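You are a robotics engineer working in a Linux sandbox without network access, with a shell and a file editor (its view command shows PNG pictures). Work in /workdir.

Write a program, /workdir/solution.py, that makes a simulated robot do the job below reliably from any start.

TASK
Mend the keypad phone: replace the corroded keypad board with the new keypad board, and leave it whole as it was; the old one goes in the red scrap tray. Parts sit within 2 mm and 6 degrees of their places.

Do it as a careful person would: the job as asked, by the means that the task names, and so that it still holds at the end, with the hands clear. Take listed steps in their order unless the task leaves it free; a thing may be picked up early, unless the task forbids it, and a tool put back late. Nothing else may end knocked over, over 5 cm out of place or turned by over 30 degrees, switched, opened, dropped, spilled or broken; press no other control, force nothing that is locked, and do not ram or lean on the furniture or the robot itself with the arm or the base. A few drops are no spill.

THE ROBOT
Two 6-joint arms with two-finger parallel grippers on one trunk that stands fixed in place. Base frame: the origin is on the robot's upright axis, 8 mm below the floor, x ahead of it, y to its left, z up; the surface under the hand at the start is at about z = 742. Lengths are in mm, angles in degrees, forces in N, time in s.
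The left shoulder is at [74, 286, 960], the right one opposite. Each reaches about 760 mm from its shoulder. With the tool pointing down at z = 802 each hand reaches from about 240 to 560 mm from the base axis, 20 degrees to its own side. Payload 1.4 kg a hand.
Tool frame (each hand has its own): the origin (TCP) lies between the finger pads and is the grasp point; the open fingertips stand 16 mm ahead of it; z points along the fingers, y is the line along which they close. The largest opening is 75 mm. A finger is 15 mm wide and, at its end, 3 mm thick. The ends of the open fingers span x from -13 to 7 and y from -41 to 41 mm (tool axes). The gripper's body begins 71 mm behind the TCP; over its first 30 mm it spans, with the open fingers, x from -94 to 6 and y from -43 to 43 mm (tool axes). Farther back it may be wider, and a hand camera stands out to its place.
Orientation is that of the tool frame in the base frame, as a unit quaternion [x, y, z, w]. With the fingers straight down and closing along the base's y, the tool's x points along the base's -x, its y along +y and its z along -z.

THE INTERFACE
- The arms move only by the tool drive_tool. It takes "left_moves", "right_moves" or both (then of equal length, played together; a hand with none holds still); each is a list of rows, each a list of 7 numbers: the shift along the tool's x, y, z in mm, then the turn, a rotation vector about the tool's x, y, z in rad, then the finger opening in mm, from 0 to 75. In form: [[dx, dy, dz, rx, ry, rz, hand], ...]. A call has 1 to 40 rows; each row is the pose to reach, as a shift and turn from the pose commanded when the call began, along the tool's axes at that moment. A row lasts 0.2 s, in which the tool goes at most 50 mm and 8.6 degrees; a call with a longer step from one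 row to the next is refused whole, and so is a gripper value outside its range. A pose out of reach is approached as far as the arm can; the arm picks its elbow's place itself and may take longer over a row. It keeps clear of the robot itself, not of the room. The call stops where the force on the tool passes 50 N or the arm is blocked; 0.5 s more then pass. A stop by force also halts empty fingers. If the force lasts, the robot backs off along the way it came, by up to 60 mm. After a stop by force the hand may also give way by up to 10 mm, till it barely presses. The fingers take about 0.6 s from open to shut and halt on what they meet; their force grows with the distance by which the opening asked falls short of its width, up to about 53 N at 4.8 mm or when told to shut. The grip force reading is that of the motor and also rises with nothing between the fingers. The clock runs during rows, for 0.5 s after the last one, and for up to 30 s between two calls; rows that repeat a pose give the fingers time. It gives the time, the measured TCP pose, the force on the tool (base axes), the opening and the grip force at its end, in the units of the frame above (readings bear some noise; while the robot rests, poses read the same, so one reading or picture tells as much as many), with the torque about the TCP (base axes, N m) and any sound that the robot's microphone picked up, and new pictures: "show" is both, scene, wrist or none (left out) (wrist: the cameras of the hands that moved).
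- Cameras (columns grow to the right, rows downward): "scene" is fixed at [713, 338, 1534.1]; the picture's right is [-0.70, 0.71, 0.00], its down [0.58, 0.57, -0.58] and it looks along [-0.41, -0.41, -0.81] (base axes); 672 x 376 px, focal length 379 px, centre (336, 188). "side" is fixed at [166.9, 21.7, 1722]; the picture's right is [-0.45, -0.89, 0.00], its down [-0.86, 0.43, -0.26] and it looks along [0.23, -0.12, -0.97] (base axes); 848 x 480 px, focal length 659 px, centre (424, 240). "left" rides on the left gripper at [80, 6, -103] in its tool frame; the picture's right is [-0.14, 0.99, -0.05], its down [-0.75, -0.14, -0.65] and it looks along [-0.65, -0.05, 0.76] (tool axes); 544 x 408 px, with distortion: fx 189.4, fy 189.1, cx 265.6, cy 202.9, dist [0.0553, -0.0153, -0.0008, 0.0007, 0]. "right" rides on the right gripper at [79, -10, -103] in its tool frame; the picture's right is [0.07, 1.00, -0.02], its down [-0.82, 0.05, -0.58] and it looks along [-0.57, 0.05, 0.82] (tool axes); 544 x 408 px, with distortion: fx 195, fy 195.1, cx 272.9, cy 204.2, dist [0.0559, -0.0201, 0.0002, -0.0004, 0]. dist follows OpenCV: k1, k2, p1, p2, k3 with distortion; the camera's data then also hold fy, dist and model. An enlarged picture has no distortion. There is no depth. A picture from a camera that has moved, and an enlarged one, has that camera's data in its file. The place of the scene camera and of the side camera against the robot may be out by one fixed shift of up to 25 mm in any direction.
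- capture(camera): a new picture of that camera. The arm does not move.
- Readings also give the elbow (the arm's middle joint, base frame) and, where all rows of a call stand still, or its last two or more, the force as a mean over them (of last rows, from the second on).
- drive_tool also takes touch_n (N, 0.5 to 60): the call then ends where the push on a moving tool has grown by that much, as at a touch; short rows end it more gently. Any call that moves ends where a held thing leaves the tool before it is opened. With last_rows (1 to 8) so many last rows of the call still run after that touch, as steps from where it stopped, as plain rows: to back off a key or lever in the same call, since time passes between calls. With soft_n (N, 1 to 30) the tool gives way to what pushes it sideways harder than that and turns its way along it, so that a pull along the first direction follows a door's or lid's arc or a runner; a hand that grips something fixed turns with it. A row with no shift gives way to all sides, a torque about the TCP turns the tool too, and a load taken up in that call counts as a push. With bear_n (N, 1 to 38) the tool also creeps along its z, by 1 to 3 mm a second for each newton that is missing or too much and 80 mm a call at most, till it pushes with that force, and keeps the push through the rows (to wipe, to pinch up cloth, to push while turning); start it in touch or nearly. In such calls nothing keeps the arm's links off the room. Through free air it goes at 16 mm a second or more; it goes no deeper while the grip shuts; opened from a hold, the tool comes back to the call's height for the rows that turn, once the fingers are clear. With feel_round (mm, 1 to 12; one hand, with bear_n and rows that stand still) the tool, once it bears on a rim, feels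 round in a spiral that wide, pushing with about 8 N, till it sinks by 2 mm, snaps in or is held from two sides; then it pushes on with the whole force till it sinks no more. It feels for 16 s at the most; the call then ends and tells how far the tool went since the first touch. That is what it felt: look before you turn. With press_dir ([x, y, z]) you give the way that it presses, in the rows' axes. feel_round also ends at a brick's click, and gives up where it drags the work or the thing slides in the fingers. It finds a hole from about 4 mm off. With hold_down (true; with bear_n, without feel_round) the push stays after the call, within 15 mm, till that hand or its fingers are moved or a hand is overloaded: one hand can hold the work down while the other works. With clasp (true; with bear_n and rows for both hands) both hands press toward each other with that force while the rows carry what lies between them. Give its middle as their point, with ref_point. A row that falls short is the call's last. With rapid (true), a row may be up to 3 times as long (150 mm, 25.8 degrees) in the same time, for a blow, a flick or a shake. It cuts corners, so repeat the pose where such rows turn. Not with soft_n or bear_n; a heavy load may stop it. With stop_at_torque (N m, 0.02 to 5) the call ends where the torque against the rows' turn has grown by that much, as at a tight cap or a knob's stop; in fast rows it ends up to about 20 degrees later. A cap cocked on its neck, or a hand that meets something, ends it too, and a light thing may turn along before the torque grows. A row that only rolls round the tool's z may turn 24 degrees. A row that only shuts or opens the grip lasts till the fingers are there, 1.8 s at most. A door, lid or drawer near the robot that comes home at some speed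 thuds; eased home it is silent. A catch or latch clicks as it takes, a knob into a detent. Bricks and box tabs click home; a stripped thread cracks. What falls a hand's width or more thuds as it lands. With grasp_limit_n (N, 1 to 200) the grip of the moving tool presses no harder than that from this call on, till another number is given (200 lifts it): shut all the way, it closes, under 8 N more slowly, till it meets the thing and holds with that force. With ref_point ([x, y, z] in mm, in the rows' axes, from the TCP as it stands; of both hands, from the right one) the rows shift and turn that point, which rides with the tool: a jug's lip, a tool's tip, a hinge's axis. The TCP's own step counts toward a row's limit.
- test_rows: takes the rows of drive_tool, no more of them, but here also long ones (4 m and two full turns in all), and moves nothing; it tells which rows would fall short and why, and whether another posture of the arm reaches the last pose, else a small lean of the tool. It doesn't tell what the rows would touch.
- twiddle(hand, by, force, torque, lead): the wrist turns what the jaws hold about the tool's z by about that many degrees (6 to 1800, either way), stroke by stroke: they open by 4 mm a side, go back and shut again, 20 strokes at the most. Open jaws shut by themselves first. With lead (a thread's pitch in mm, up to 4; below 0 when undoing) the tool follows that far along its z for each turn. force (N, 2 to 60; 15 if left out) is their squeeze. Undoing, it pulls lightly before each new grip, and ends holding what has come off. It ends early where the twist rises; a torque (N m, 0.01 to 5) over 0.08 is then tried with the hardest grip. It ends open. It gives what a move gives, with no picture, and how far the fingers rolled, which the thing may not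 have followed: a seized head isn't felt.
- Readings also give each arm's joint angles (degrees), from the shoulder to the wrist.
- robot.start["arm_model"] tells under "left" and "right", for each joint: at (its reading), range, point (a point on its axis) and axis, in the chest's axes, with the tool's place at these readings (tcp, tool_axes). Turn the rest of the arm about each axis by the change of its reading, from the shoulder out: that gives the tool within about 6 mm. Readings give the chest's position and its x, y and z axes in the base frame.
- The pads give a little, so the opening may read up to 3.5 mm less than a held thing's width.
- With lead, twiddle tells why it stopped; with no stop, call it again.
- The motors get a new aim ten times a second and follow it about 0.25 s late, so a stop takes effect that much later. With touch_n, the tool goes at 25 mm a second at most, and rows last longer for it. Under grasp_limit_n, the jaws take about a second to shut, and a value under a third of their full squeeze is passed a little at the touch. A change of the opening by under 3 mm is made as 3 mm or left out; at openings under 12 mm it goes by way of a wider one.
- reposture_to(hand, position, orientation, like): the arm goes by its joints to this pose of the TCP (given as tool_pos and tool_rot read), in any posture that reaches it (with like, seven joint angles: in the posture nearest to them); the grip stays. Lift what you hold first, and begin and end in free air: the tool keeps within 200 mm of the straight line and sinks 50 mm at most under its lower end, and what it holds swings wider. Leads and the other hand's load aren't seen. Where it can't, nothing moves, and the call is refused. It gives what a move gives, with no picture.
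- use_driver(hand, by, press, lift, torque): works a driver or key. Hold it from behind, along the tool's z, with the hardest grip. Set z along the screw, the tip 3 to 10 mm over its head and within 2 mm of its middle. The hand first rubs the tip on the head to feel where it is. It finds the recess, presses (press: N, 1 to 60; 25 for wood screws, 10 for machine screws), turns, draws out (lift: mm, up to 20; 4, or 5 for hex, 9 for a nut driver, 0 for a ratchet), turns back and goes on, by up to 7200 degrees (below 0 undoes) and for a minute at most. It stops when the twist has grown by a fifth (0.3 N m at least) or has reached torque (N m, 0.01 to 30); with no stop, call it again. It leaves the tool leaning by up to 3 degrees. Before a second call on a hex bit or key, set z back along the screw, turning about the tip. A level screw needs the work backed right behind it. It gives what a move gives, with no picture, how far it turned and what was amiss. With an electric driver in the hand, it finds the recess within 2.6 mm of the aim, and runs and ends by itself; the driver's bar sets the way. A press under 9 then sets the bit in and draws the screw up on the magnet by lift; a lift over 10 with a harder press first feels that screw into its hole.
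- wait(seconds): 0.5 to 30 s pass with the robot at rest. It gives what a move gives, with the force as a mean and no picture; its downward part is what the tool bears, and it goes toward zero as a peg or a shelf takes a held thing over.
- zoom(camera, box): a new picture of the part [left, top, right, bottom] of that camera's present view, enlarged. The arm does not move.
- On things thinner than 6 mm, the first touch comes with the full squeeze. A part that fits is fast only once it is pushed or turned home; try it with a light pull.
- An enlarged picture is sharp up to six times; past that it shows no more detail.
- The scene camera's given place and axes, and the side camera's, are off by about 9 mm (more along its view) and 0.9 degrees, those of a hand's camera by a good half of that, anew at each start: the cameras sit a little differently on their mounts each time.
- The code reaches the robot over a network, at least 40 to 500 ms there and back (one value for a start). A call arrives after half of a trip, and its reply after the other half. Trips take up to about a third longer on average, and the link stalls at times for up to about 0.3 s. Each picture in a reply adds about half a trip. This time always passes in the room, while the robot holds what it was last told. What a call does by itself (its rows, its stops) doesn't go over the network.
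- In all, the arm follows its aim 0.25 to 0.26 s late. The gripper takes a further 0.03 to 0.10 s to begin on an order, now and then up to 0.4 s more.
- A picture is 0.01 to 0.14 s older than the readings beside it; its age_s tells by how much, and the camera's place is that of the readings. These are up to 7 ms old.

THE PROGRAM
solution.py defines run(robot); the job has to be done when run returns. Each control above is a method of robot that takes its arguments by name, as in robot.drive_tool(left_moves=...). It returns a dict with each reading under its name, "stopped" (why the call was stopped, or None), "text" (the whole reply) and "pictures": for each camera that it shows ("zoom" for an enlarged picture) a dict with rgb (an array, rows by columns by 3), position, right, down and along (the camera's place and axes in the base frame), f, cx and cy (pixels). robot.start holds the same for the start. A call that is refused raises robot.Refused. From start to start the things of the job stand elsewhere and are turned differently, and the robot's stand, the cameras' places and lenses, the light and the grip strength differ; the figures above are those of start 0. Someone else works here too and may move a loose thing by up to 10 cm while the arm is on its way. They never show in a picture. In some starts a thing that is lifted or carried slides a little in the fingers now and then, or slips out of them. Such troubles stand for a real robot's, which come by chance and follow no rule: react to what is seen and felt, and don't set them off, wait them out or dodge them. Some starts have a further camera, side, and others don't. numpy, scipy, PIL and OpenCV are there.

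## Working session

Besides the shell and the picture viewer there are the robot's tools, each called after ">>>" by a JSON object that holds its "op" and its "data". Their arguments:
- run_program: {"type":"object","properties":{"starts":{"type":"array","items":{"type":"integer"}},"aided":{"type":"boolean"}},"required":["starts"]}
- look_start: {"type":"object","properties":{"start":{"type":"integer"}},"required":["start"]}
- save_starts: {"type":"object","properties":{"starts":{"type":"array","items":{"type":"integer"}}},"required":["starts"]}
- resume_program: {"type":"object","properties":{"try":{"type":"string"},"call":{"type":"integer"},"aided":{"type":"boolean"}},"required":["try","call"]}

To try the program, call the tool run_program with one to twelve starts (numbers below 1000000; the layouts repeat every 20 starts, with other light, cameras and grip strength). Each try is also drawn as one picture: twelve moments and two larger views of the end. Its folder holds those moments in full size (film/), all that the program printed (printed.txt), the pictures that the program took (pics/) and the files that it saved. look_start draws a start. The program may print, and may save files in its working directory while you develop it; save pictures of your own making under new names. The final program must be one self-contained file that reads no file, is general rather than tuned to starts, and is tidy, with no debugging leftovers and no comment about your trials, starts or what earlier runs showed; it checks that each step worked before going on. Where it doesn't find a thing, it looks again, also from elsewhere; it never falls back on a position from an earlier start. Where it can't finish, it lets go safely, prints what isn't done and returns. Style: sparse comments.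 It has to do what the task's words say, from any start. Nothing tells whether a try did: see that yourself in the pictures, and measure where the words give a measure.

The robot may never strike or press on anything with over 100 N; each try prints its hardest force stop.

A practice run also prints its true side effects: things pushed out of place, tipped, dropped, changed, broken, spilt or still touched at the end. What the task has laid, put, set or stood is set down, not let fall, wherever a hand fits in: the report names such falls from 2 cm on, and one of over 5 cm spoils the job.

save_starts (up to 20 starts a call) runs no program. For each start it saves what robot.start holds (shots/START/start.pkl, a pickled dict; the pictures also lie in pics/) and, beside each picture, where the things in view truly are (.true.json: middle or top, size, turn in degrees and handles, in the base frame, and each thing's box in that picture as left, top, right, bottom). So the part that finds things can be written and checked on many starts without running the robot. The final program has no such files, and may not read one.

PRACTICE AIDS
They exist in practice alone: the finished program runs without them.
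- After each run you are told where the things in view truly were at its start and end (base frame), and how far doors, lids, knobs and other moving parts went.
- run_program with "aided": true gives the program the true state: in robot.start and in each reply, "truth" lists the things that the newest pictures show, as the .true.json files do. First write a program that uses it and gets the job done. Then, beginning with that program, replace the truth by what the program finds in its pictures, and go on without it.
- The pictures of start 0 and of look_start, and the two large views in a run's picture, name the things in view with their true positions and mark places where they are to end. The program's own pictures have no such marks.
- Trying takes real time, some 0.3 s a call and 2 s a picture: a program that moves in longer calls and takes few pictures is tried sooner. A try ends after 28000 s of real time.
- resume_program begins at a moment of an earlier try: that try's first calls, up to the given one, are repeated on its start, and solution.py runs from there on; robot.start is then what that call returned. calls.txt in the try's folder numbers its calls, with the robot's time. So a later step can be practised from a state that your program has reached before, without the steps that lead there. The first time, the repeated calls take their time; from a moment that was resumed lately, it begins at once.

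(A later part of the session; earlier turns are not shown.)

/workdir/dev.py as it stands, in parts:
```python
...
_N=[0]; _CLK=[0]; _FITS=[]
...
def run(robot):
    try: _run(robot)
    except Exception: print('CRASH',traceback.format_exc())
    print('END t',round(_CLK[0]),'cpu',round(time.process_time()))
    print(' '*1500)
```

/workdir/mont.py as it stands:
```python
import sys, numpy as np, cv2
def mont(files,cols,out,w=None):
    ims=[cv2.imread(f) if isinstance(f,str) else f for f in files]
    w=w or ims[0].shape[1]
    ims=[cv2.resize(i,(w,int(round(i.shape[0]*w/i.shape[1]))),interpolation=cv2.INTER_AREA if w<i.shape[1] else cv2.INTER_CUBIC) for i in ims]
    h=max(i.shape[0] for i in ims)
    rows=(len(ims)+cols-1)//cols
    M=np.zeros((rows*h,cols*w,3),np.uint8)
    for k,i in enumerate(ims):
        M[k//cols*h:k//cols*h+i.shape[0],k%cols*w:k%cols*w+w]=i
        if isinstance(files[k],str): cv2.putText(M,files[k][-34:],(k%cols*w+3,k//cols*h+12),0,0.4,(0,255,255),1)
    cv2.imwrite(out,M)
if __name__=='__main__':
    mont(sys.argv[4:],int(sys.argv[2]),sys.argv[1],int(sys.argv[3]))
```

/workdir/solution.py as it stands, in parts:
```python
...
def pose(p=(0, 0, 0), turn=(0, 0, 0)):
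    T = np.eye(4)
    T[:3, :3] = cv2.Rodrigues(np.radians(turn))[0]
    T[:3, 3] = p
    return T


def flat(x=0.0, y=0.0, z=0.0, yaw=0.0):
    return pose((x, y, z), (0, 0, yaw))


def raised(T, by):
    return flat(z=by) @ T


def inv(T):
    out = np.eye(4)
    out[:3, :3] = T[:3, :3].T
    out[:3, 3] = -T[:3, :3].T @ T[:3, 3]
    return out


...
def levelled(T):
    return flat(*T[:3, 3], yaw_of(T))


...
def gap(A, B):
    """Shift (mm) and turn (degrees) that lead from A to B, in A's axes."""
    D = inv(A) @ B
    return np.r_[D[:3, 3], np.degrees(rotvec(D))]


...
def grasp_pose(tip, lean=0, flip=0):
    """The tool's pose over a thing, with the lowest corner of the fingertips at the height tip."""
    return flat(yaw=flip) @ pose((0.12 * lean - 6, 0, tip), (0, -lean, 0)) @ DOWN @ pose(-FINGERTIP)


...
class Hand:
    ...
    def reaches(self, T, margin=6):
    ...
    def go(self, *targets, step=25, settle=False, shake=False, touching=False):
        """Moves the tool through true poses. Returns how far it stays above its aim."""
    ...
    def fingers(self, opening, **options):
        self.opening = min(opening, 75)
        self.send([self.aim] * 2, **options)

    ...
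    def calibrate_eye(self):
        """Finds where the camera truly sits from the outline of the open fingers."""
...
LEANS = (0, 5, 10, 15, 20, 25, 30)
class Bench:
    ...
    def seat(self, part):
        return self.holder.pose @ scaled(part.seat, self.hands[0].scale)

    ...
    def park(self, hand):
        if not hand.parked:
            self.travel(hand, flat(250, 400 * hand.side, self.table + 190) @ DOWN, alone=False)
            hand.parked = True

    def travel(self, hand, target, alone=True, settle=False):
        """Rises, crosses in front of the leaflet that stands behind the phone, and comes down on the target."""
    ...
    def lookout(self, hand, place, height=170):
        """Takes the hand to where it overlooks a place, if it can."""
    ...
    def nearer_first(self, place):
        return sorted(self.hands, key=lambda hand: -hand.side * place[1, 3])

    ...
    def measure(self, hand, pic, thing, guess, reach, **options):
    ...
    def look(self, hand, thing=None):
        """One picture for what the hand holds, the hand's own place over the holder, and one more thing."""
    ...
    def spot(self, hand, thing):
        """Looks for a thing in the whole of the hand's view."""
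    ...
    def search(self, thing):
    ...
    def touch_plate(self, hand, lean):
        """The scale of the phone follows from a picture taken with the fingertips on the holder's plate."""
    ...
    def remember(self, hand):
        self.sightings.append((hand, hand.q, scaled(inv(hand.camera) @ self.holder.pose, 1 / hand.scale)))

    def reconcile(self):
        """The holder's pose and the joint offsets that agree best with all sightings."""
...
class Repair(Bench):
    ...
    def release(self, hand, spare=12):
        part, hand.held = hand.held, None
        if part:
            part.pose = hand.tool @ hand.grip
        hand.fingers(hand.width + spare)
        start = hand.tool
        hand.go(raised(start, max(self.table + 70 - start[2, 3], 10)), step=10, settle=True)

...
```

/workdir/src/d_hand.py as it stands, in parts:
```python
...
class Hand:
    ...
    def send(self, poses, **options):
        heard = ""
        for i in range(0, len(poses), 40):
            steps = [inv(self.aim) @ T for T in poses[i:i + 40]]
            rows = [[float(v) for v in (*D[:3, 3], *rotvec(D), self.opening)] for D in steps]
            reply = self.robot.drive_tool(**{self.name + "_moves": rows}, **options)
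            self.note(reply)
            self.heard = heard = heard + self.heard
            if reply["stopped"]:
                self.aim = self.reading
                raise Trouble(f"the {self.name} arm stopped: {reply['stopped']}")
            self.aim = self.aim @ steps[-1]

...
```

View /workdir/view/a.png

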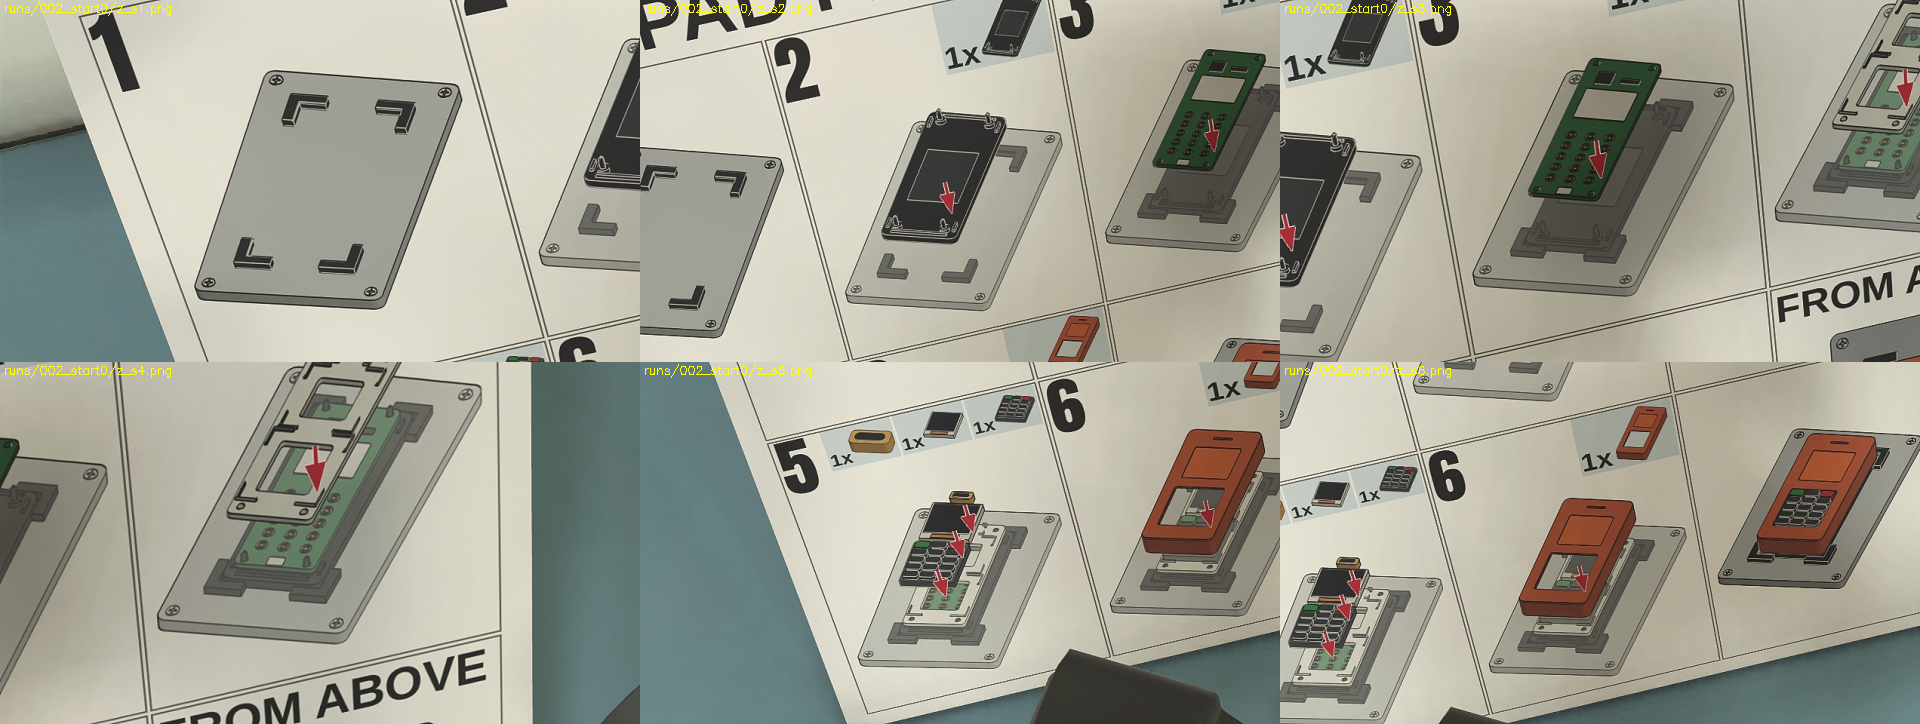

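```bash
cd /workdir && python3 mont.py view/a.png 3 640 runs/014_start4/v0{18,19,20}.jpg runs/014_start12/v01{6,7}.jpg runs/014_start0/v016.jpg; sed -n 80,98p runs/014_start4/printed.txt | cut -c1-160; cat e4.py | head -30; grep -n -i "pop" runs/00[5-9]*/printed.txt | cut -c1-300
```

```text
    go r (283.5,-76.3,772.6 y-5.3 t0.0) err [-0.2 -0.4 -0.6] [-0.  -0.  -0.1] short -0.6 F [-0.8 -0.7  0.3] se
   fingers 0 51.1
    go r (283.3,-76.4,784.2 y-5.3 t0.2) err [ -0.7  -0.6 -10.9] [ 0.1  0.2 -0.1] short -11.1 F [-0.2  1.3 -6.3] 
    go r (283.3,-76.4,790.2 y-5.3 t0.2) err [ -0.7  -0.5 -16.6] [ 0.1  0.2 -0.1] short -16.8 F [-0.1  1.4 -8.8] 
    go r (283.3,-76.4,796.2 y-5.3 t0.2) err [ -0.5  -0.6 -22.3] [ 0.1  0.2 -0.1] short -22.6 F [  0.5   0.7 -11.6] 
   !! 118 right pop None [-0.9 -0.3 -1.9]
    go r (283.3,-76.4,802.2 y-5.3 t0.2) err [ 0.4 -0.1 -3.6] [-0.  0.  0.] short -3.6 F [-0.9 -0.3 -1.9] 
    go r (283.3,-76.4,797.5 y-5.3 t0.2) err [ 0.7 -1.4 -2.6] [ 0.3 -0.   0.1] short -2.6 F [-0.8  0.1 -1.7] se
   v019 r front cover r 4 q 0.95 [-0.3 -0.   0.   0.2 -0.3 -0. ] (282.8,-77.8,774.5 y-5.5 t0.7)
   v019 r phone holder r 4 q 0.86 [ 0.5  0.1  0.6 -0.1 -0.1 -0. ] (283.2,-76.1,745.6 y-5.3 t0.1)
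     in holder front cover [-0.2 -1.8 22.3 -0.5 -0.2 -0.2] [ 2.  22.7]
> put_on_table right (270.6,-205.5,737.0 y-5.3 t0.0) t 122
    go r (271.8,-205.8,787.5 y-5.2 t0.5) err [-1.1  1.  -0.5] [-0.1  0.2 -0.3] short -0.5 F [-2.5  0.2 -1.3] se
   v020 r front cover r 4 q 0.94 [-0.   0.  -0.1  0.4  0.2  0. ] (269.4,-204.5,766.5 y-5.0 t0.6)
    go r (271.8,-205.7,753.5 y-5.2 t0.1) err [3.4 2.  9.1] [-0.4 -0.4  0.1] short 9.5 F [-0.3  0.5  8.3] seto
    go r (271.8,-205.7,762.0 y-5.2 t0.1) err [2.  0.6 1.6] [-0.  -0.3  0.2] short 1.7 F [ 0.8  1.  -1.1] tose
   fingers 61.1 61.2
    go r (273.6,-204.7,807.0 y-5.4 t0.2) err [0.6 0.6 1.4] [-0.4  0.   0. ] short 1.5 F [-0.8 -0.5 -0.5] se
   v021 r front cover r 4 q 0.94 [ 0.8 -0.3 -0.3 -0.3  0.6 -0. ] (273.5,-205.3,742.8 y-5.5 t0.6)
def run(robot):
    c=np.array([398,-104,766.]); RR=Rz(-11)@DOWN
    R=Arm(robot,'right'); L=Arm(robot,'left')
    def views(n):
        R.go(c+[-4,-6,70],RR); R.pic(n+'_a',box(266,150,1.9))
        R.go(c+[50,-16,70],RR); aim(R,n+'_b',c,2)
        R.go(c+[0,0,55],Rz(70)@DOWN); aim(R,n+'_c',c,2.4)
        R.go(c+[0,-90,40],Rz(79)@DOWN); aim(R,n+'_d',c,3); aim(R,n+'_e',c+[-45,8,-4],6)
        R.go(c+[-50,-150,130],RR)
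        R.zoomat(n+'_scene',c,'scene',6); R.zoomat(n+'_side',c+[-10,0,0],'side',4)
    def down(p):
        R.go(p+[0,0,35],RR,it=2); R.go(p+[0,0,10],RR,step=10); R.go(p,RR,step=5)
    p=np.array([370,-230,766.])
    R.go(p+[0,0,10],RR,step=10);R.go(p,RR,step=5); R.rel([0,0,0],open=70,hold=2); R.rel([0,0,50])
    R.pic('cover_a',box(266,150,1.9))
    views('frame')
    down(c+[-4,-6,13]); R.pic('fg0',box(272,160,1.8))
    R.rel([0,0,0],open=0,hold=3,grasp_limit_n=15); print('W',R.w,R.last['right_gripper_force'],R.p)
    R.pic('fg',box(272,160,1.8))
    for i in range(6):
        r=R.rel([0,0,5]); print(R.p,R.F,R.w,r.get('heard'))
    R.pic('fh',box(272,160,1.8))
    p=np.array([400,10,759.])
    R.go(p+[0,0,45],RR); R.go(p+[0,0,10],RR,step=10);R.go(p,RR,step=5); R.rel([0,0,0],open=70,hold=2); R.rel([0,0,50])
    R.pic('frame_t',box(266,150,1.9))
    views('board')
    down(c+[-4,-6,9]); R.pic('bg0',box(272,160,1.8))
    R.rel([0,0,0],open=0,hold=3,grasp_limit_n=15); print('W',R.w,R.last['right_gripper_force'],R.p)
    R.pic('bg',box(272,160,1.8))
    for i in range(6):
runs/006_start0/printed.txt:11:[ 390.2 -110.6  795.4] [ 0.1 -1.  -0.3] 53.5 ['clock: 14.7', "right joints allow a turn about the tool's z of: [80.0, -160.0]", 'heard: pop']
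```

View /workdir/view/a.png

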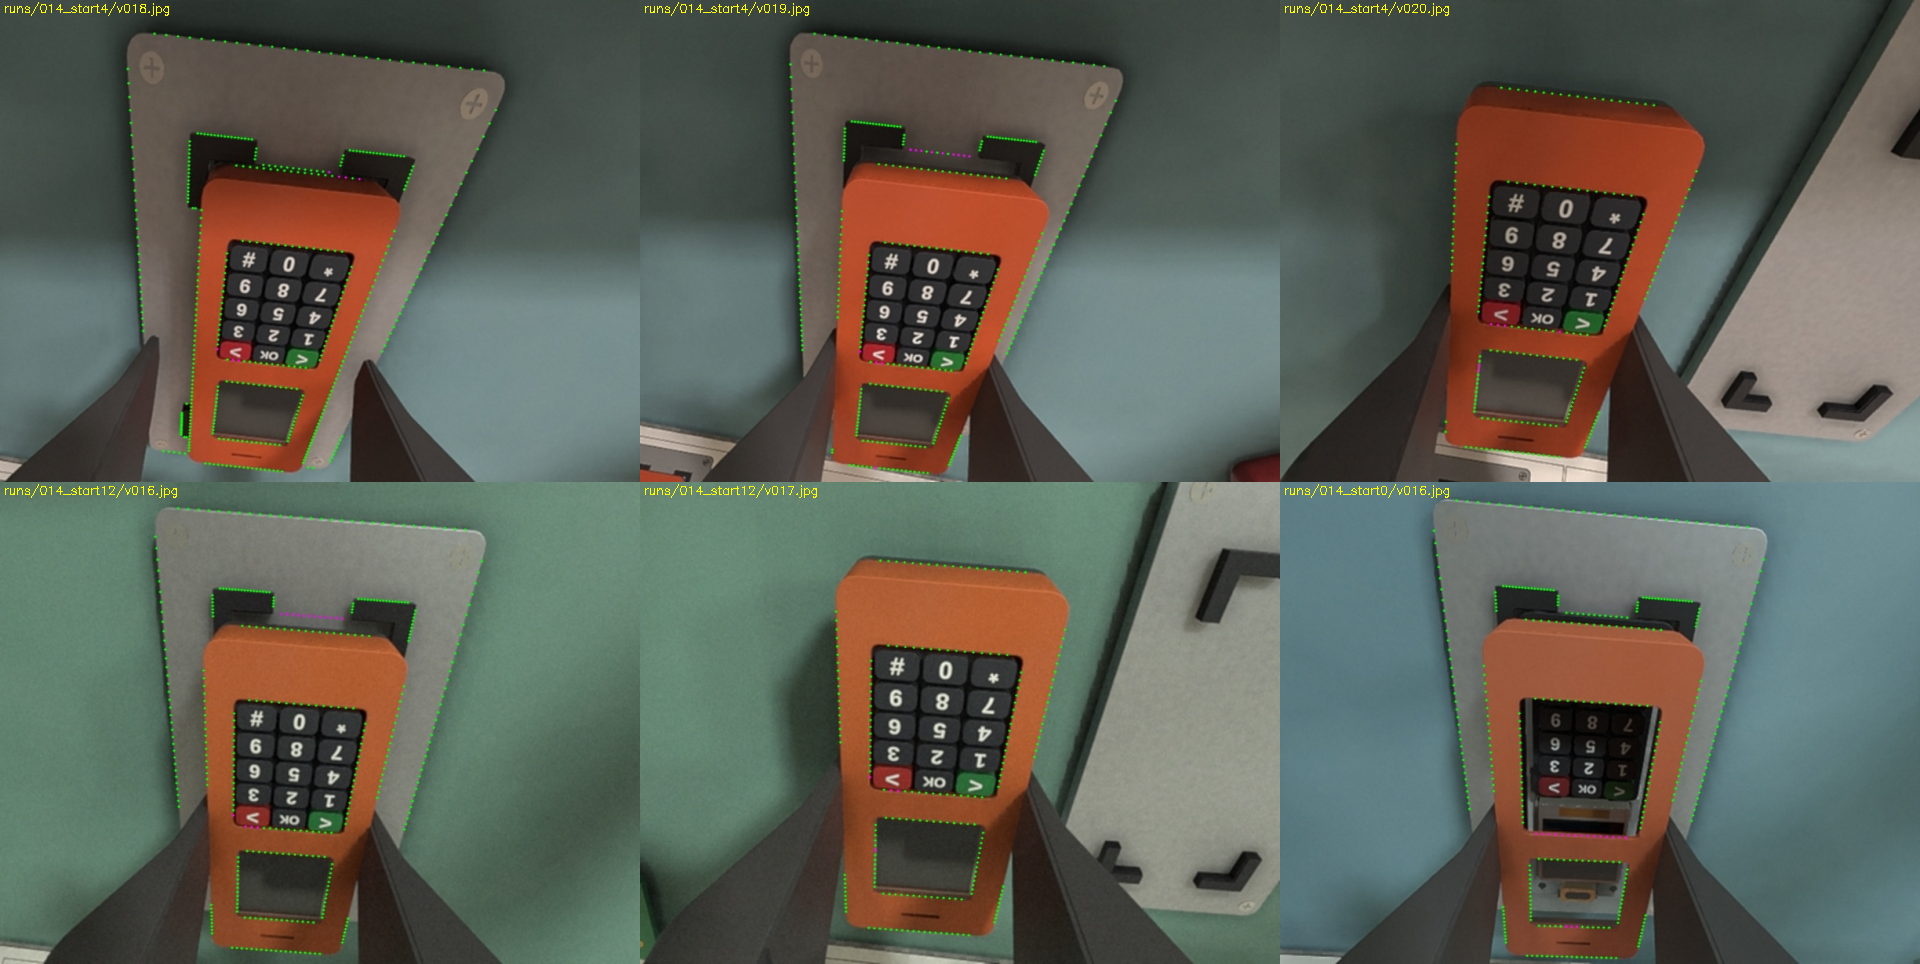

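```bash
cd /workdir && cat > x0.py <<'EOF'

def quick(s, hands=None):
    for hand in s.hands: s.park(hand)
    s.search(s.cover); s.holder.pose = levelled(s.cover.pose) @ inv(s.cover.seat)
    for hand in s.nearer_first(s.holder.pose)[:hands or 1][::-1]:
        for x, y in ((-20, 130), (-20, 200), (-60, 40), (-60, 280)):
            if s.lookout(hand, s.holder.pose @ flat(x, y * hand.side)) and hand.calibrate_eye() and s.spot(hand, s.cover): break
        s.holder.pose = s.cover.pose @ inv(s.cover.seat); s.remember(hand); s.reconcile()
        lean = next(a for a in LEANS if all(hand.reaches(s.holder.pose @ flat(30) @ grasp_pose(z, a)) for z in (0, 60)))
        s.travel(hand, s.holder.pose @ grasp_pose(55, lean), settle=True); s.look(hand); s.remember(hand)
        hand.go(s.holder.pose @ grasp_pose(40, lean), settle=True); s.touch_plate(hand, lean); s.remember(hand)
        hand.go(s.holder.pose @ grasp_pose(40, lean)); s.reconcile()
    return hand, lean
def came_along(s,hand):
    k=s.frame.riders[0]; G=s.cover.pose@inv(s.cover.seat)@s.frame.seat@k.seat
    T,q=s.measure(hand,s.last_picture,k,G,0,slack=(1,1,1,1,1,1)); return q
EOF
cat > x1.py <<'EOF'
def _run(robot):
    s=Repair(robot); hand,lean=quick(s); c=s.cover; seat=s.seat(c)
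    V=[('high grip',0,13,25,lambda t:pose((0,0,50*t))),
       ('roll',0,5,50,lambda t:pose((0,0,0),(14*t,0,0))),
       ('pitch',0,3,50,lambda t:pose((0,0,0),(0,14*t,0))),
       ('twist',0,3,50,lambda t:pose((0,0,0),(0,0,10*t))),
       ('near end',-42,5,30,lambda t:pose((0,0,50*t))),
       ('far end',30,5,30,lambda t:pose((0,0,50*t))),
       ('push x',0,3,50,lambda t:pose((-min(90*t,30),0,50*t))),
       ('hard',0,5,53,lambda t:pose((0,0,50*t)))]
    for name,x,tip,sq,f in V:
        G=flat(x)@grasp_pose(tip,lean); hand.opening=72
        hand.go(raised(seat@G,22),settle=True); s.look(hand,c); hand.go(seat@G,step=8,settle=True)
        hand.fingers(0,grasp_limit_n=sq); hand.held,hand.grip=c,inv(hand.tool)@c.pose
        for t in np.linspace(1/12,1,12):
            F=hand.F; hand.go(seat@f(t)@G,step=3)
            if hand.heard: break
        pop=hand.heard
        if pop:
            hand.go(raised(seat@G,6),settle=True,touching=True); s.look(hand)
            print('RES',name,pop,'t %.2f'%t,F,'shell came %.2f'%came_along(s,hand),gap(seat,c.pose),'v',_N[0])
            hand.go(raised(seat,6)@inv(hand.grip),settle=True,touching=True); s.look(hand)
            hand.go(raised(seat,-3)@inv(hand.grip),step=1.2,shake=True,touching=True); h=hand.heard
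            for d in range(8,60,6):
                if h: break
                hand.go(raised(seat,-d)@inv(hand.grip),step=4); h=hand.heard
            print('RES   press',h,d,hand.F)
        else: print('RES',name,'no pop',F)
        hand.go(seat@inv(hand.grip),step=6,settle=True,touching=True); s.release(hand); c.pose=seat; s.look(hand,c); print('RES   after',gap(seat,c.pose))
EOF
cat src/*.py dev.py x0.py x1.py > solution.py
```

```text
(no output)
```

>>> {"op": "run_program", "data": {"starts": [4,12,0,2], "aided": true}}

```text
start 4: the program ran to its end; ended at 117 s after 70 calls; force stops 0; side effects: kp shell is still touched; kp cover is still touched; picture: runs/015_start4/film.png
truly, at the start (base frame, mm): new keypad board middle [321.0, -403.0, 753.0], turned -95.0 degrees; grey rubber keypad middle [269.0, -70.0, 772.0], turned -95.0 degrees; small phone display middle [314.0, -74.0, 770.0], turned -95.0 degrees; black back shell middle [292.0, -72.0, 760.0], turned -95.0 degrees; orange front cover middle [292.0, -72.0, 767.0], turned -95.0 degrees; scrap top [400.0, 220.0, 747.0], turned -148.0 degrees; leaflet middle [516.0, -99.0, 870.0], turned -102.0 degrees; narrow board rest middle [327.0, -401.0, 748.0], turned -95.0 degrees; red scrap tray middle [400.0, 220.0, 755.0], turned -148.0 degrees
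truly, at the end (base frame, mm): new keypad board middle [321.0, -403.0, 753.0], turned -95.0 degrees; grey rubber keypad middle [269.0, -70.0, 772.0], turned -95.0 degrees; small phone display middle [314.0, -74.0, 770.0], turned -95.0 degrees; black back shell middle [292.0, -72.0, 760.0], turned -95.0 degrees; orange front cover middle [292.0, -72.0, 767.0], turned -95.0 degrees; scrap top [400.0, 220.0, 747.0], turned -148.0 degrees; leaflet middle [516.0, -99.0, 870.0], turned -102.0 degrees; coiled cable middle [347.0, 634.0, 915.0]; red scrap tray middle [400.0, 220.0, 755.0], turned -148.0 degrees; narrow board rest middle [327.0, -401.0, 748.0], turned -95.0 degrees; bottom right small parts cabinet drawer middle [537.0, 644.0, 937.0], slid to 0.0 (shut 0.0, open 125.0); third right small parts cabinet drawer middle [537.0, 644.0, 1010.0], slid to 0.0 (shut 0.0, open 125.0); second right small parts cabinet drawer middle [537.0, 644.0, 1083.0], slid to 0.0 (shut 0.0, open 125.0)
truly, parts that move: bottom right small parts cabinet drawer slides from 0 (shut) to 125 (open) mm: 0 at the start, 0 to 0 on the way, 0 at the end; third right small parts cabinet drawer slides from 0 (shut) to 125 (open) mm: 0 at the start, 0 to 0 on the way, 0 at the end; second right small parts cabinet drawer slides from 0 (shut) to 125 (open) mm: 0 at the start, 0 to 0 on the way, 0 at the end
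0 51.5
CRASH Traceback (most recent call last):
  File "solution.py", line 1017, in run
    try: _run(robot)
         ~~~~^^^^^^^
  File "solution.py", line 1052, in _run
    F=hand.F; hand.go(seat@f(t)@G,step=3)
              ~~~~~~~^^^^^^^^^^^^^^^^^^^^
  File "solution.py", line 993, in g
    r=f(self,*a,**k)
  File "solution.py", line 497, in go
    self.send([self.chain.forward(q + SHAKE * a * (-1) ** i)[0] for i, (q, a) in enumerate(zip(joints[::-1], swing[::-1]))][::-1])
    ~~~~~~~~~^^^^^^^^^^^^^^^^^^^^^^^^^^^^^^^^^^^^^^^^^^^^^^^^^^^^^^^^^^^^^^^^^^^^^^^^^^^^^^^^^^^^^^^^^^^^^^^^^^^^^^^^^^^^^^^^^^^^^
  File "solution.py", line 467, in send
    reply = self.robot.drive_tool(**{self.name + "_moves": rows}, **options)
           ~~~~~~~~~~~~^^
Refused: row 3 steps farther than a row can; nothing moved

END t 117 cpu 2

start 12: the program ran to its end; ended at 125 s after 72 calls; force stops 0; side effects: kp cover is still touched; picture: runs/015_start12/film.png
truly, at the start (base frame, mm): new keypad board middle [484.0, -292.0, 740.0], turned -101.0 degrees; grey rubber keypad middle [352.0, -21.0, 758.0], turned -96.0 degrees; small phone display middle [396.0, -25.0, 757.0], turned -96.0 degrees; black back shell middle [374.0, -23.0, 747.0], turned -96.0 degrees; orange front cover middle [374.0, -23.0, 753.0], turned -96.0 degrees; scrap top [431.0, 319.0, 734.0], turned -113.0 degrees; narrow board rest middle [486.0, -293.0, 734.0], turned -76.0 degrees; leaflet middle [613.0, -21.0, 858.0], turned -100.0 degrees; red scrap tray middle [431.0, 319.0, 742.0], turned -113.0 degrees
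truly, at the end (base frame, mm): new keypad board middle [484.0, -292.0, 740.0], turned -101.0 degrees; grey rubber keypad middle [351.0, -21.0, 758.0], turned -96.0 degrees; small phone display middle [396.0, -25.0, 757.0], turned -96.0 degrees; black back shell middle [374.0, -23.0, 747.0], turned -96.0 degrees; orange front cover middle [374.0, -23.0, 753.0], turned -96.0 degrees; scrap top [431.0, 319.0, 734.0], turned -113.0 degrees; leaflet middle [613.0, -21.0, 858.0], turned -100.0 degrees; red scrap tray middle [431.0, 319.0, 742.0], turned -113.0 degrees; narrow board rest middle [486.0, -293.0, 734.0], turned -76.0 degrees; coiled cable middle [413.0, 679.0, 901.0]
] 
CRASH Traceback (most recent call last):
  File "solution.py", line 1017, in run
    try: _run(robot)
         ~~~~^^^^^^^
  File "solution.py", line 1052, in _run
    F=hand.F; hand.go(seat@f(t)@G,step=3)
              ~~~~~~~^^^^^^^^^^^^^^^^^^^^
  File "solution.py", line 993, in g
    r=f(self,*a,**k)
  File "solution.py", line 497, in go
    self.send([self.chain.forward(q + SHAKE * a * (-1) ** i)[0] for i, (q, a) in enumerate(zip(joints[::-1], swing[::-1]))][::-1])
    ~~~~~~~~~^^^^^^^^^^^^^^^^^^^^^^^^^^^^^^^^^^^^^^^^^^^^^^^^^^^^^^^^^^^^^^^^^^^^^^^^^^^^^^^^^^^^^^^^^^^^^^^^^^^^^^^^^^^^^^^^^^^^^
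  File "solution.py", line 467, in send
    reply = self.robot.drive_tool(**{self.name + "_moves": rows}, **options)
           ~~~~~~~~~~~~^^
Refused: 1725.4049682122964 is not a number from -1500 to 1500

END t 125 cpu 2

start 0: the program ran to its end; ended at 132 s after 75 calls; force stops 0; side effects: kp cover is still touched; picture: runs/015_start0/film.png
truly, at the start (base frame, mm): new keypad board middle [394.0, -358.0, 752.0], turned 97.0 degrees; grey rubber keypad middle [374.0, -99.0, 772.0], turned -101.0 degrees; small phone display middle [420.0, -108.0, 770.0], turned -101.0 degrees; black back shell middle [398.0, -104.0, 759.0], turned -101.0 degrees; orange front cover middle [398.0, -104.0, 766.0], turned -101.0 degrees; scrap top [499.0, 174.0, 746.0], turned -106.0 degrees; narrow board rest middle [389.0, -360.0, 746.0], turned -90.0 degrees; red scrap tray middle [499.0, 174.0, 755.0], turned -106.0 degrees; leaflet middle [632.0, -152.0, 877.0], turned -102.0 degrees
truly, at the end (base frame, mm): new keypad board middle [394.0, -358.0, 752.0], turned 97.0 degrees; white mid frame middle [398.0, -104.0, 766.0], turned -101.0 degrees; grey rubber keypad middle [375.0, -99.0, 772.0], turned -101.0 degrees; small phone display middle [420.0, -108.0, 770.0], turned -101.0 degrees; gold earpiece middle [449.0, -114.0, 770.0], turned -101.0 degrees; black back shell middle [398.0, -104.0, 759.0], turned -101.0 degrees; orange front cover middle [398.0, -104.0, 766.0], turned -101.0 degrees; scrap top [499.0, 174.0, 746.0], turned -106.0 degrees; leaflet middle [632.0, -152.0, 877.0], turned -102.0 degrees; narrow board rest middle [389.0, -360.0, 746.0], turned -90.0 degrees; red scrap tray middle [499.0, 174.0, 755.0],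 turned -106.0 degrees
 s.release(hand); c.pose=seat; s.look(hand,c); print('RES   after',gap(seat,c.pose))
    ~~~~~~~^^^^^^^^^^^^^^^^^^^^^^^^^^^^^^^^^^^^^^^^^^^^^^^^^^^^^^
  File "solution.py", line 993, in g
    r=f(self,*a,**k)
  File "solution.py", line 486, in go
    q = self.chain.inverse(self.aim, self.q) + self.offsets
        ~~~~~~~~~~~~~~~~~~^^^^^^^^^^^^^^^^^^
  File "solution.py", line 405, in inverse
    step = np.linalg.lstsq(J, np.r_[T[:3, 3] - now[:3, 3], rotvec(T @ inv(now))], rcond=None)[0]
                                                           ~~~~~~^^^^^^^^^^^^^^
  File "solution.py", line 49, in rotvec
    return Rotation.from_matrix(T[:3, :3]).as_rotvec()
           ~~~~~~~~~~~~~~~~~~~~^^^^^^^^^^^
  File "scipy/spatial/transform/_rotation.pyx", line 1143, in scipy.spatial.transform._rotation.Rotation.from_matrix
ValueError: Non-positive determinant (left-handed or null coordinate frame) in rotation matrix 0: [[ 0.  -0.  -0. ]
 [-0.   0.   0. ]
 [-0.   0.   0.2]].

END t 132 cpu 2

start 2: the program ran to its end; ended at 131 s after 73 calls; force stops 0; side effects: kp cover is still touched; picture: runs/015_start2/film.png
truly, at the start (base frame, mm): new keypad board middle [523.0, -307.0, 746.0], turned 98.0 degrees; grey rubber keypad middle [323.0, -42.0, 764.0], turned -91.0 degrees; small phone display middle [367.0, -43.0, 763.0], turned -91.0 degrees; black back shell middle [345.0, -42.0, 753.0], turned -91.0 degrees; orange front cover middle [345.0, -42.0, 759.0], turned -91.0 degrees; scrap top [461.0, 188.0, 740.0], turned -106.0 degrees; red scrap tray middle [461.0, 188.0, 749.0], turned -106.0 degrees; leaflet middle [647.0, -30.0, 871.0], turned -93.0 degrees; narrow board rest middle [519.0, -308.0, 740.0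], turned -109.0 degrees
truly, at the end (base frame, mm): new keypad board middle [523.0, -307.0, 746.0], turned 98.0 degrees; white mid frame middle [345.0, -42.0, 759.0], turned -91.0 degrees; grey rubber keypad middle [322.0, -42.0, 764.0], turned -91.0 degrees; small phone display middle [367.0, -43.0, 763.0], turned -91.0 degrees; gold earpiece middle [394.0, -43.0, 763.0], turned -91.0 degrees; black back shell middle [345.0, -42.0, 753.0], turned -91.0 degrees; orange front cover middle [346.0, -41.0, 762.0], turned -90.0 degrees; scrap top [461.0, 188.0, 740.0], turned -106.0 degrees; red scrap tray middle [461.0, 188.0, 749.0], turned -106.0 degrees; leaflet middle [647.0, -30.0, 871.0], turned -93.0 degrees; narrow board rest middle [519.0, -308.0, 740.0], turned -109.0 degrees
ver [-1.2 -0.4  5.2  0.   0.1  0.1] [1.3 5.4]
    go r (344.4,-46.3,762.8 y0.4 t0.1) err [-0.1  0.6  3.9] [-0.2  0.  -0.1] short -0.1 F [-0.2 -0.2  0.6] shto
    go r (344.4,-46.3,757.8 y0.4 t0.1) err [0.3 0.6 8.7] [-0.2  0.  -0.1] short 2.3 F [-1.3 -0.5  0.6] 
    go r (344.4,-46.3,751.8 y0.4 t0.1) err [-0.7  6.7 16.2] [ 6.5  1.7 -0.3] short -28.2 F [-3.4 -9.4  5.7] 
CRASH Traceback (most recent call last):
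  File "solution.py", line 1017, in run
    try: _run(robot)
         ~~~~^^^^^^^
  File "solution.py", line 1062, in _run
    hand.go(raised(seat,-d)@inv(hand.grip),step=4); h=hand.heard
    ~~~~~~~^^^^^^^^^^^^^^^^^^^^^^^^^^^^^^^^^^^^^^^
  File "solution.py", line 993, in g
    r=f(self,*a,**k)
  File "solution.py", line 486, in go
    q = self.chain.inverse(self.aim, self.q) + self.offsets
        ~~~~~~~~~~~~~~~~~~^^^^^^^^^^^^^^^^^^
  File "solution.py", line 410, in inverse
    raise Trouble("a pose is out of reach")
<run_path>.Trouble: a pose is out of reach

END t 131 cpu 2
```

```bash
cd /workdir && for s in 4 12 0 2; do echo == $s; grep "^RES\|Trouble\|Error" runs/015_start$s/printed.txt | cut -c1-160; done
```

```text
== 4
RES high grip pop t 0.67 [  1.2   1.1 -14.2] shell came 0.44 [-0.2 -0.3  3.1 -0.2 -0.2  0.1] v 7
RES   press snap 38 [-1.9 -2.8 19.9]
RES   after [-0.2 -0.1  0.2 -0.3  0.1  0. ]
RES roll no pop [0.7 8.5 1.8]
RES   after [-0.2 -0.2  0.3 -0.3 -0.1 -0. ]
== 12
RES high grip pop t 0.42 [-0.9  1.1 -4.7] shell came 0.44 [ 1.3 -0.3  4.8 -0.5 -0.4  0.4] v 7
RES   press snap 8 [0.  0.1 0.2]
RES   after [-0.1  0.1  0.  -0.   0.   0.1]
RES roll no pop [2.  7.6 2.7]
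RES   after [-0.   0.  -0.  -0.1  0.1  0.1]
== 0
RES high grip pop t 0.42 [ 1.3  1.5 -3.8] shell came 0.00 [-1.3 -0.3  4.7 -0.1  0.1 -0.3] v 7
RES   press snap 8 [ 0.2 -0.7  0.3]
RES   after [-0.  -0.1  0.2 -0.4  0.   0.1]
RES roll no pop [ 4.2 10.   2.5]
RES   after [-0.  -0.1  0.2 -0.4 -0.   0.1]
RES pitch pop t 0.67 [-8.9 -4.8  0.3] shell came 0.00 [-0.3  0.1  8.4  0.2 -7.8 -0. ] v 13
RES   press snap 8 [-1.  -0.9  1.5]
ValueError: Non-positive determinant (left-handed or null coordinate frame) in rotation matrix 0: [[ 0.  -0.  -0. ]
== 2
RES high grip snap, pop t 0.25 [-0.3  0.5 -0.8] shell came 0.44 [-0.1 -0.   2.4 -0.1 -0.1  0.1] v 7
RES   press snap 44 [-2.4 -3.5 16.5]
RES   after [-0.1  0.   0.  -0.1 -0.1  0. ]
RES roll no pop [3.  8.8 1.4]
RES   after [-0.1 -0.   0.1 -0.3 -0.1  0. ]
RES pitch pop t 0.08 [-1.2 -0.6  1. ] shell came 0.82 [-1.2  0.1  3.8 -0.2  0.2  0.2] v 13
    raise Trouble("a pose is out of reach")
<run_path>.Trouble: a pose is out of reach
```

```bash
cd /workdir && python3 - <<'EOF'
s=open('src/d_hand.py').read()
s=s.replace("""            steps = [inv(self.aim) @ T for T in poses[i:i + 40]]
""","""            steps = [inv(self.aim) @ T for T in poses[i:i + 40]]
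""").replace("self.aim = self.aim @ steps[-1]","self.aim = poses[i + len(rows) - 1]")
open('src/d_hand.py','w').write(s)
s=open('x0.py').read()
s=s[:s.index('def came_along')]+'''def zs(s,hand):
    t={t['name']:t for t in s.robot.capture(camera=hand.name)['truth']}
    return [round(t[n]['centre'][2]-Z0.setdefault(n,t[n]['centre'][2])) if n in t else None for n in('black back shell','orange front cover')]
Z0={}
'''
open('x0.py','w').write(s)
s=open('x1.py').read()
s=s.replace("'shell came %.2f'%came_along(s,hand),gap(seat,c.pose)","'shell,cover',zs(s,hand)").replace("raised(seat@G,6)","raised(seat@G,10)").replace("raised(seat,6)","raised(seat,8)").replace("seat=s.seat(c)","seat=s.seat(c); zs(s,hand)")
open('x1.py','w').write(s)
EOF
sed -i "s/print(' '\*1500)/print(' '*2500+'.')/" dev.py; cat src/*.py dev.py x0.py x1.py > solution.py
```

```text
(no output)
```

>>> {"op": "run_program", "data": {"starts": [4,12,2], "aided": true}}

```text
start 4: the program ran to its end; ended at 300 s after 187 calls; force stops 0; side effects: none; picture: runs/016_start4/film.png
truly, at the start (base frame, mm): new keypad board middle [321.0, -403.0, 753.0], turned -95.0 degrees; grey rubber keypad middle [269.0, -70.0, 772.0], turned -95.0 degrees; small phone display middle [314.0, -74.0, 770.0], turned -95.0 degrees; black back shell middle [292.0, -72.0, 760.0], turned -95.0 degrees; orange front cover middle [292.0, -72.0, 767.0], turned -95.0 degrees; scrap top [400.0, 220.0, 747.0], turned -148.0 degrees; leaflet middle [516.0, -99.0, 870.0], turned -102.0 degrees; narrow board rest middle [327.0, -401.0, 748.0], turned -95.0 degrees; red scrap tray middle [400.0, 220.0, 755.0], turned -148.0 degrees
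truly, at the end (base frame, mm): new keypad board middle [321.0, -403.0, 753.0], turned -95.0 degrees; white mid frame middle [293.0, -72.0, 766.0], turned -95.0 degrees; grey rubber keypad middle [269.0, -70.0, 772.0], turned -95.0 degrees; small phone display middle [314.0, -74.0, 770.0], turned -95.0 degrees; gold earpiece middle [337.0, -75.0, 773.0], turned -95.0 degrees; black back shell middle [292.0, -72.0, 760.0], turned -95.0 degrees; orange front cover middle [292.0, -72.0, 768.0], turned -95.0 degrees; scrap top [400.0, 220.0, 747.0], turned -148.0 degrees; leaflet middle [516.0, -99.0, 870.0], turned -102.0 degrees; coiled cable middle [347.0, 634.0, 915.0]; red scrap tray middle [400.0, 220.0, 755.0], turned -148.0 degrees; narrow board rest middle [327.0, -401.0, 748.0], turned -95.0 degrees; bottom right small parts cabinet drawer middle [537.0, 644.0, 937.0], slid to 0.0 (shut 0.0, open 125.0); third right small parts cabinet drawer middle [537.0, 644.0, 1010.0], slid to 0.0 (shut 0.0, open 125.0); second right small parts cabinet drawer middle [537.0, 644.0, 1083.0], slid to 0.0 (shut 0.0, open 125.0)
truly, parts that move: bottom right small parts cabinet drawer slides from 0 (shut) to 125 (open) mm: 0 at the start, 0 to 0 on the way, 0 at the end; third right small parts cabinet drawer slides from 0 (shut) to 125 (open) mm: 0 at the start, 0 to 0 on the way, 0 at the end; second right small parts cabinet drawer slides from 0 (shut) to 125 (open) mm: 0 at the start, 0 to 0 on the way, 0 at the end
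                                                                                                                                                                                                                                                                                                                                                                                                                                                                                                                                                                                                                                                                                                                                                                                                                                                                                                                                                                                                                                                                                                                                                                                                                                                                                                                                                                                                                                                                                                                                                                                                                                                                                                                                                                                                                                                                                                                                                                                                                                                                                                                                                                                                                                                                                                                                                                                                                                                                                                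                                                                                                  .

start 12: the program ran to its end; ended at 345 s after 194 calls; force stops 0; side effects: the hand isn't clear of kp cover; picture: runs/016_start12/film.png
truly, at the start (base frame, mm): new keypad board middle [484.0, -292.0, 740.0], turned -101.0 degrees; grey rubber keypad middle [352.0, -21.0, 758.0], turned -96.0 degrees; small phone display middle [396.0, -25.0, 757.0], turned -96.0 degrees; black back shell middle [374.0, -23.0, 747.0], turned -96.0 degrees; orange front cover middle [374.0, -23.0, 753.0], turned -96.0 degrees; scrap top [431.0, 319.0, 734.0], turned -113.0 degrees; narrow board rest middle [486.0, -293.0, 734.0], turned -76.0 degrees; leaflet middle [613.0, -21.0, 858.0], turned -100.0 degrees; red scrap tray middle [431.0, 319.0, 742.0], turned -113.0 degrees
truly, at the end (base frame, mm): new keypad board middle [484.0, -292.0, 740.0], turned -101.0 degrees; grey rubber keypad middle [355.0, -17.0, 763.0], turned -96.0 degrees; small phone display middle [400.0, -22.0, 761.0], turned -96.0 degrees; black back shell middle [378.0, -20.0, 751.0], turned -96.0 degrees; orange front cover middle [378.0, -20.0, 758.0], turned -96.0 degrees; scrap top [431.0, 319.0, 734.0], turned -113.0 degrees; leaflet middle [613.0, -21.0, 858.0], turned -100.0 degrees; red scrap tray middle [431.0, 319.0, 742.0], turned -113.0 degrees; narrow board rest middle [486.0, -293.0, 734.0], turned -76.0 degrees; coiled cable middle [413.0, 679.0, 901.0]
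                                                                                                                                                                                                                                                                                                                                                                                                                                                                                                                                                                                                                                                                                                                                                                                                                                                                                                                                                                                                                                                                                                                                                                                                                                                                                                                                                                                                                                                                                                                                                                                                                                                                                                                                                                                                                                                                                                                                                                                                                                                                                                                                                                                                                                                                                                                                                                                                                                                                                                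                                                                                                  .

start 2: the program ran to its end; ended at 340 s after 191 calls; force stops 0; side effects: none; picture: runs/016_start2/film.png
truly, at the start (base frame, mm): new keypad board middle [523.0, -307.0, 746.0], turned 98.0 degrees; grey rubber keypad middle [323.0, -42.0, 764.0], turned -91.0 degrees; small phone display middle [367.0, -43.0, 763.0], turned -91.0 degrees; black back shell middle [345.0, -42.0, 753.0], turned -91.0 degrees; orange front cover middle [345.0, -42.0, 759.0], turned -91.0 degrees; scrap top [461.0, 188.0, 740.0], turned -106.0 degrees; red scrap tray middle [461.0, 188.0, 749.0], turned -106.0 degrees; leaflet middle [647.0, -30.0, 871.0], turned -93.0 degrees; narrow board rest middle [519.0, -308.0, 740.0], turned -109.0 degrees
truly, at the end (base frame, mm): new keypad board middle [523.0, -307.0, 746.0], turned 98.0 degrees; grey rubber keypad middle [323.0, -42.0, 764.0], turned -91.0 degrees; small phone display middle [368.0, -43.0, 763.0], turned -91.0 degrees; black back shell middle [345.0, -42.0, 753.0], turned -91.0 degrees; orange front cover middle [345.0, -42.0, 759.0], turned -91.0 degrees; scrap top [461.0, 188.0, 740.0], turned -106.0 degrees; red scrap tray middle [461.0, 188.0, 749.0], turned -106.0 degrees; leaflet middle [647.0, -30.0, 871.0], turned -93.0 degrees; narrow board rest middle [519.0, -308.0, 740.0], turned -109.0 degrees
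                                                                                                                                                                                                                                                                                                                                                                                                                                                                                                                                                                                                                                                                                                                                                                                                                                                                                                                                                                                                                                                                                                                                                                                                                                                                                                                                                                                                                                                                                                                                                                                                                                                                                                                                                                                                                                                                                                                                                                                                                                                                                                                                                                                                                                                                                                                                                                                                                                                                                                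                                                                                                  .
```

```bash
cd /workdir && for s in 4 12 2; do echo == $s; grep "^RES\|Trouble\|Error" runs/016_start$s/printed.txt | cut -c1-160; done
```

```text
== 4
RES high grip pop t 0.67 [  1.9   1.6 -13.1] shell,cover [8, 8] v 7
RES   press snap 38 [-2.8 -3.4 17.4]
RES   after [-0.2 -0.1  0.1 -0.2  0.1 -0. ]
RES roll no pop [1.2 9.7 1.6]
RES   after [-0.1 -0.3  1.1 -0.1  0.1  0.1]
RES pitch no pop [-1.1 -1.   2.1]
RES   after [ 0.1  0.2  1.1 -0.1  0.  -0.1]
RES twist no pop [-1.5 -1.5  0. ]
RES   after [ 0.3 -0.   0.9  0.   0.2  0.3]
RES near end no pop [ 0.3 -0.2 -1.4]
RES   after [-0.3  0.1  1.2 -0.2 -0.  -0.3]
RES far end no pop [ 0.6 -0.8 -2.2]
RES   after [ 0.1 -0.3  1.   0.4 -0.1  0.1]
RES push x no pop [ 1.9  0.8 -2.1]
RES   after [-5.5 -0.4  4.1  1.1 -5.3 -0.1]
RES hard no pop [-0.2 -0.2 -1.5]
RES   after [-0.1 -0.1  1.8  0.1 -1.4 -0.1]
== 12
RES high grip pop t 0.42 [ 1.  -0.1 -4.5] shell,cover [8, 8] v 7
RES   press snap 32 [-1.2 -1.8  8.3]
RES   after [-0.1 -0.   0.1 -0.3  0.   0. ]
RES roll no pop [2.8 9.2 2.1]
RES   after [-0.1 -0.   0.1 -0.2  0.   0. ]
RES pitch pop t 0.50 [-7.8 -5.6  1.1] shell,cover [6, 6] v 13
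RES   press snap 8 [-1.1 -0.7  2.7]
RES   after [-0.3  0.   0.3 -0.1  0.1  0.2]
RES twist no pop [-4.4 -3.9  0. ]
RES   after [-0.1 -0.1  0.  -0.2 -0.1  0.2]
RES near end pop t 0.67 [ 0.7  1.5 -9.9] shell,cover [6, 6] v 19
RES   press  56 [-3.2 -5.9 26.5]
RES   after [ 0.   0.2  1.3 -0.4  0.1 -0. ]
RES far end no pop [ 1.3  0.8 -2.8]
RES   after [ 2.3  0.2  2.6 -1.  -2.4  0.6]
RES push x no pop [-2.3 -1.7 -2.6]
RES   after [ 0.1 -0.1  1.2 -0.4 -0.  -0.2]
RES hard no pop [ 1.2 -0.1 -3.4]
RES   after [ 3.8  2.4  1.8 -0.   3.  -0.4]
== 2
RES high grip pop t 0.33 [ 0.1  0.8 -2.8] shell,cover [0, 10] v 7
RES   press snap 26 [-0.9  0.5  7.6]
RES   after [-0.1  0.   0.1 -0.1 -0.1  0.1]
RES roll no pop [1.7 7.3 2.4]
RES   after [-0.2 -0.1  0.1  0.  -0.  -0.2]
RES pitch pop t 0.17 [-5.1 -3.6  0.4] shell,cover [0, 9] v 13
RES   press snap 26 [-2.1 -0.7  7. ]
RES   after [-0.1  0.   0.  -0.1 -0.1 -0.2]
RES twist no pop [-1.8 -3.4  0.1]
RES   after [-0.1  0.   0.  -0.1 -0.  -0.2]
RES near end pop t 0.33 [-1.2  0.1 -3.8] shell,cover [8, 8] v 19
RES   press snap 32 [-2.5 -2.7 14.3]
RES   after [-0.2 -0.   0.  -0.1 -0.  -0.2]
RES far end pop t 0.58 [-0.3  1.6 -5. ] shell,cover [0, 10] v 23
RES   press snap 26 [-1.  -0.5  4.7]
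RES   after [ 0.   0.1 -0.   0.2  0.1  0. ]
RES push x pop t 0.25 [ 4.9  2.7 -2.6] shell,cover [0, 11] v 27
RES   press snap 32 [-1.5 -1.9  8.1]
RES   after [-0.  -0.   0.1 -0.1 -0.2  0.2]
RES hard pop t 0.58 [-0.9  0.2 -8.5] shell,cover [0, 10] v 31
RES   press snap 26 [-1.6  0.3  7.4]
RES   after [-0.1  0.   0.1 -0.2  0.   0. ]
```

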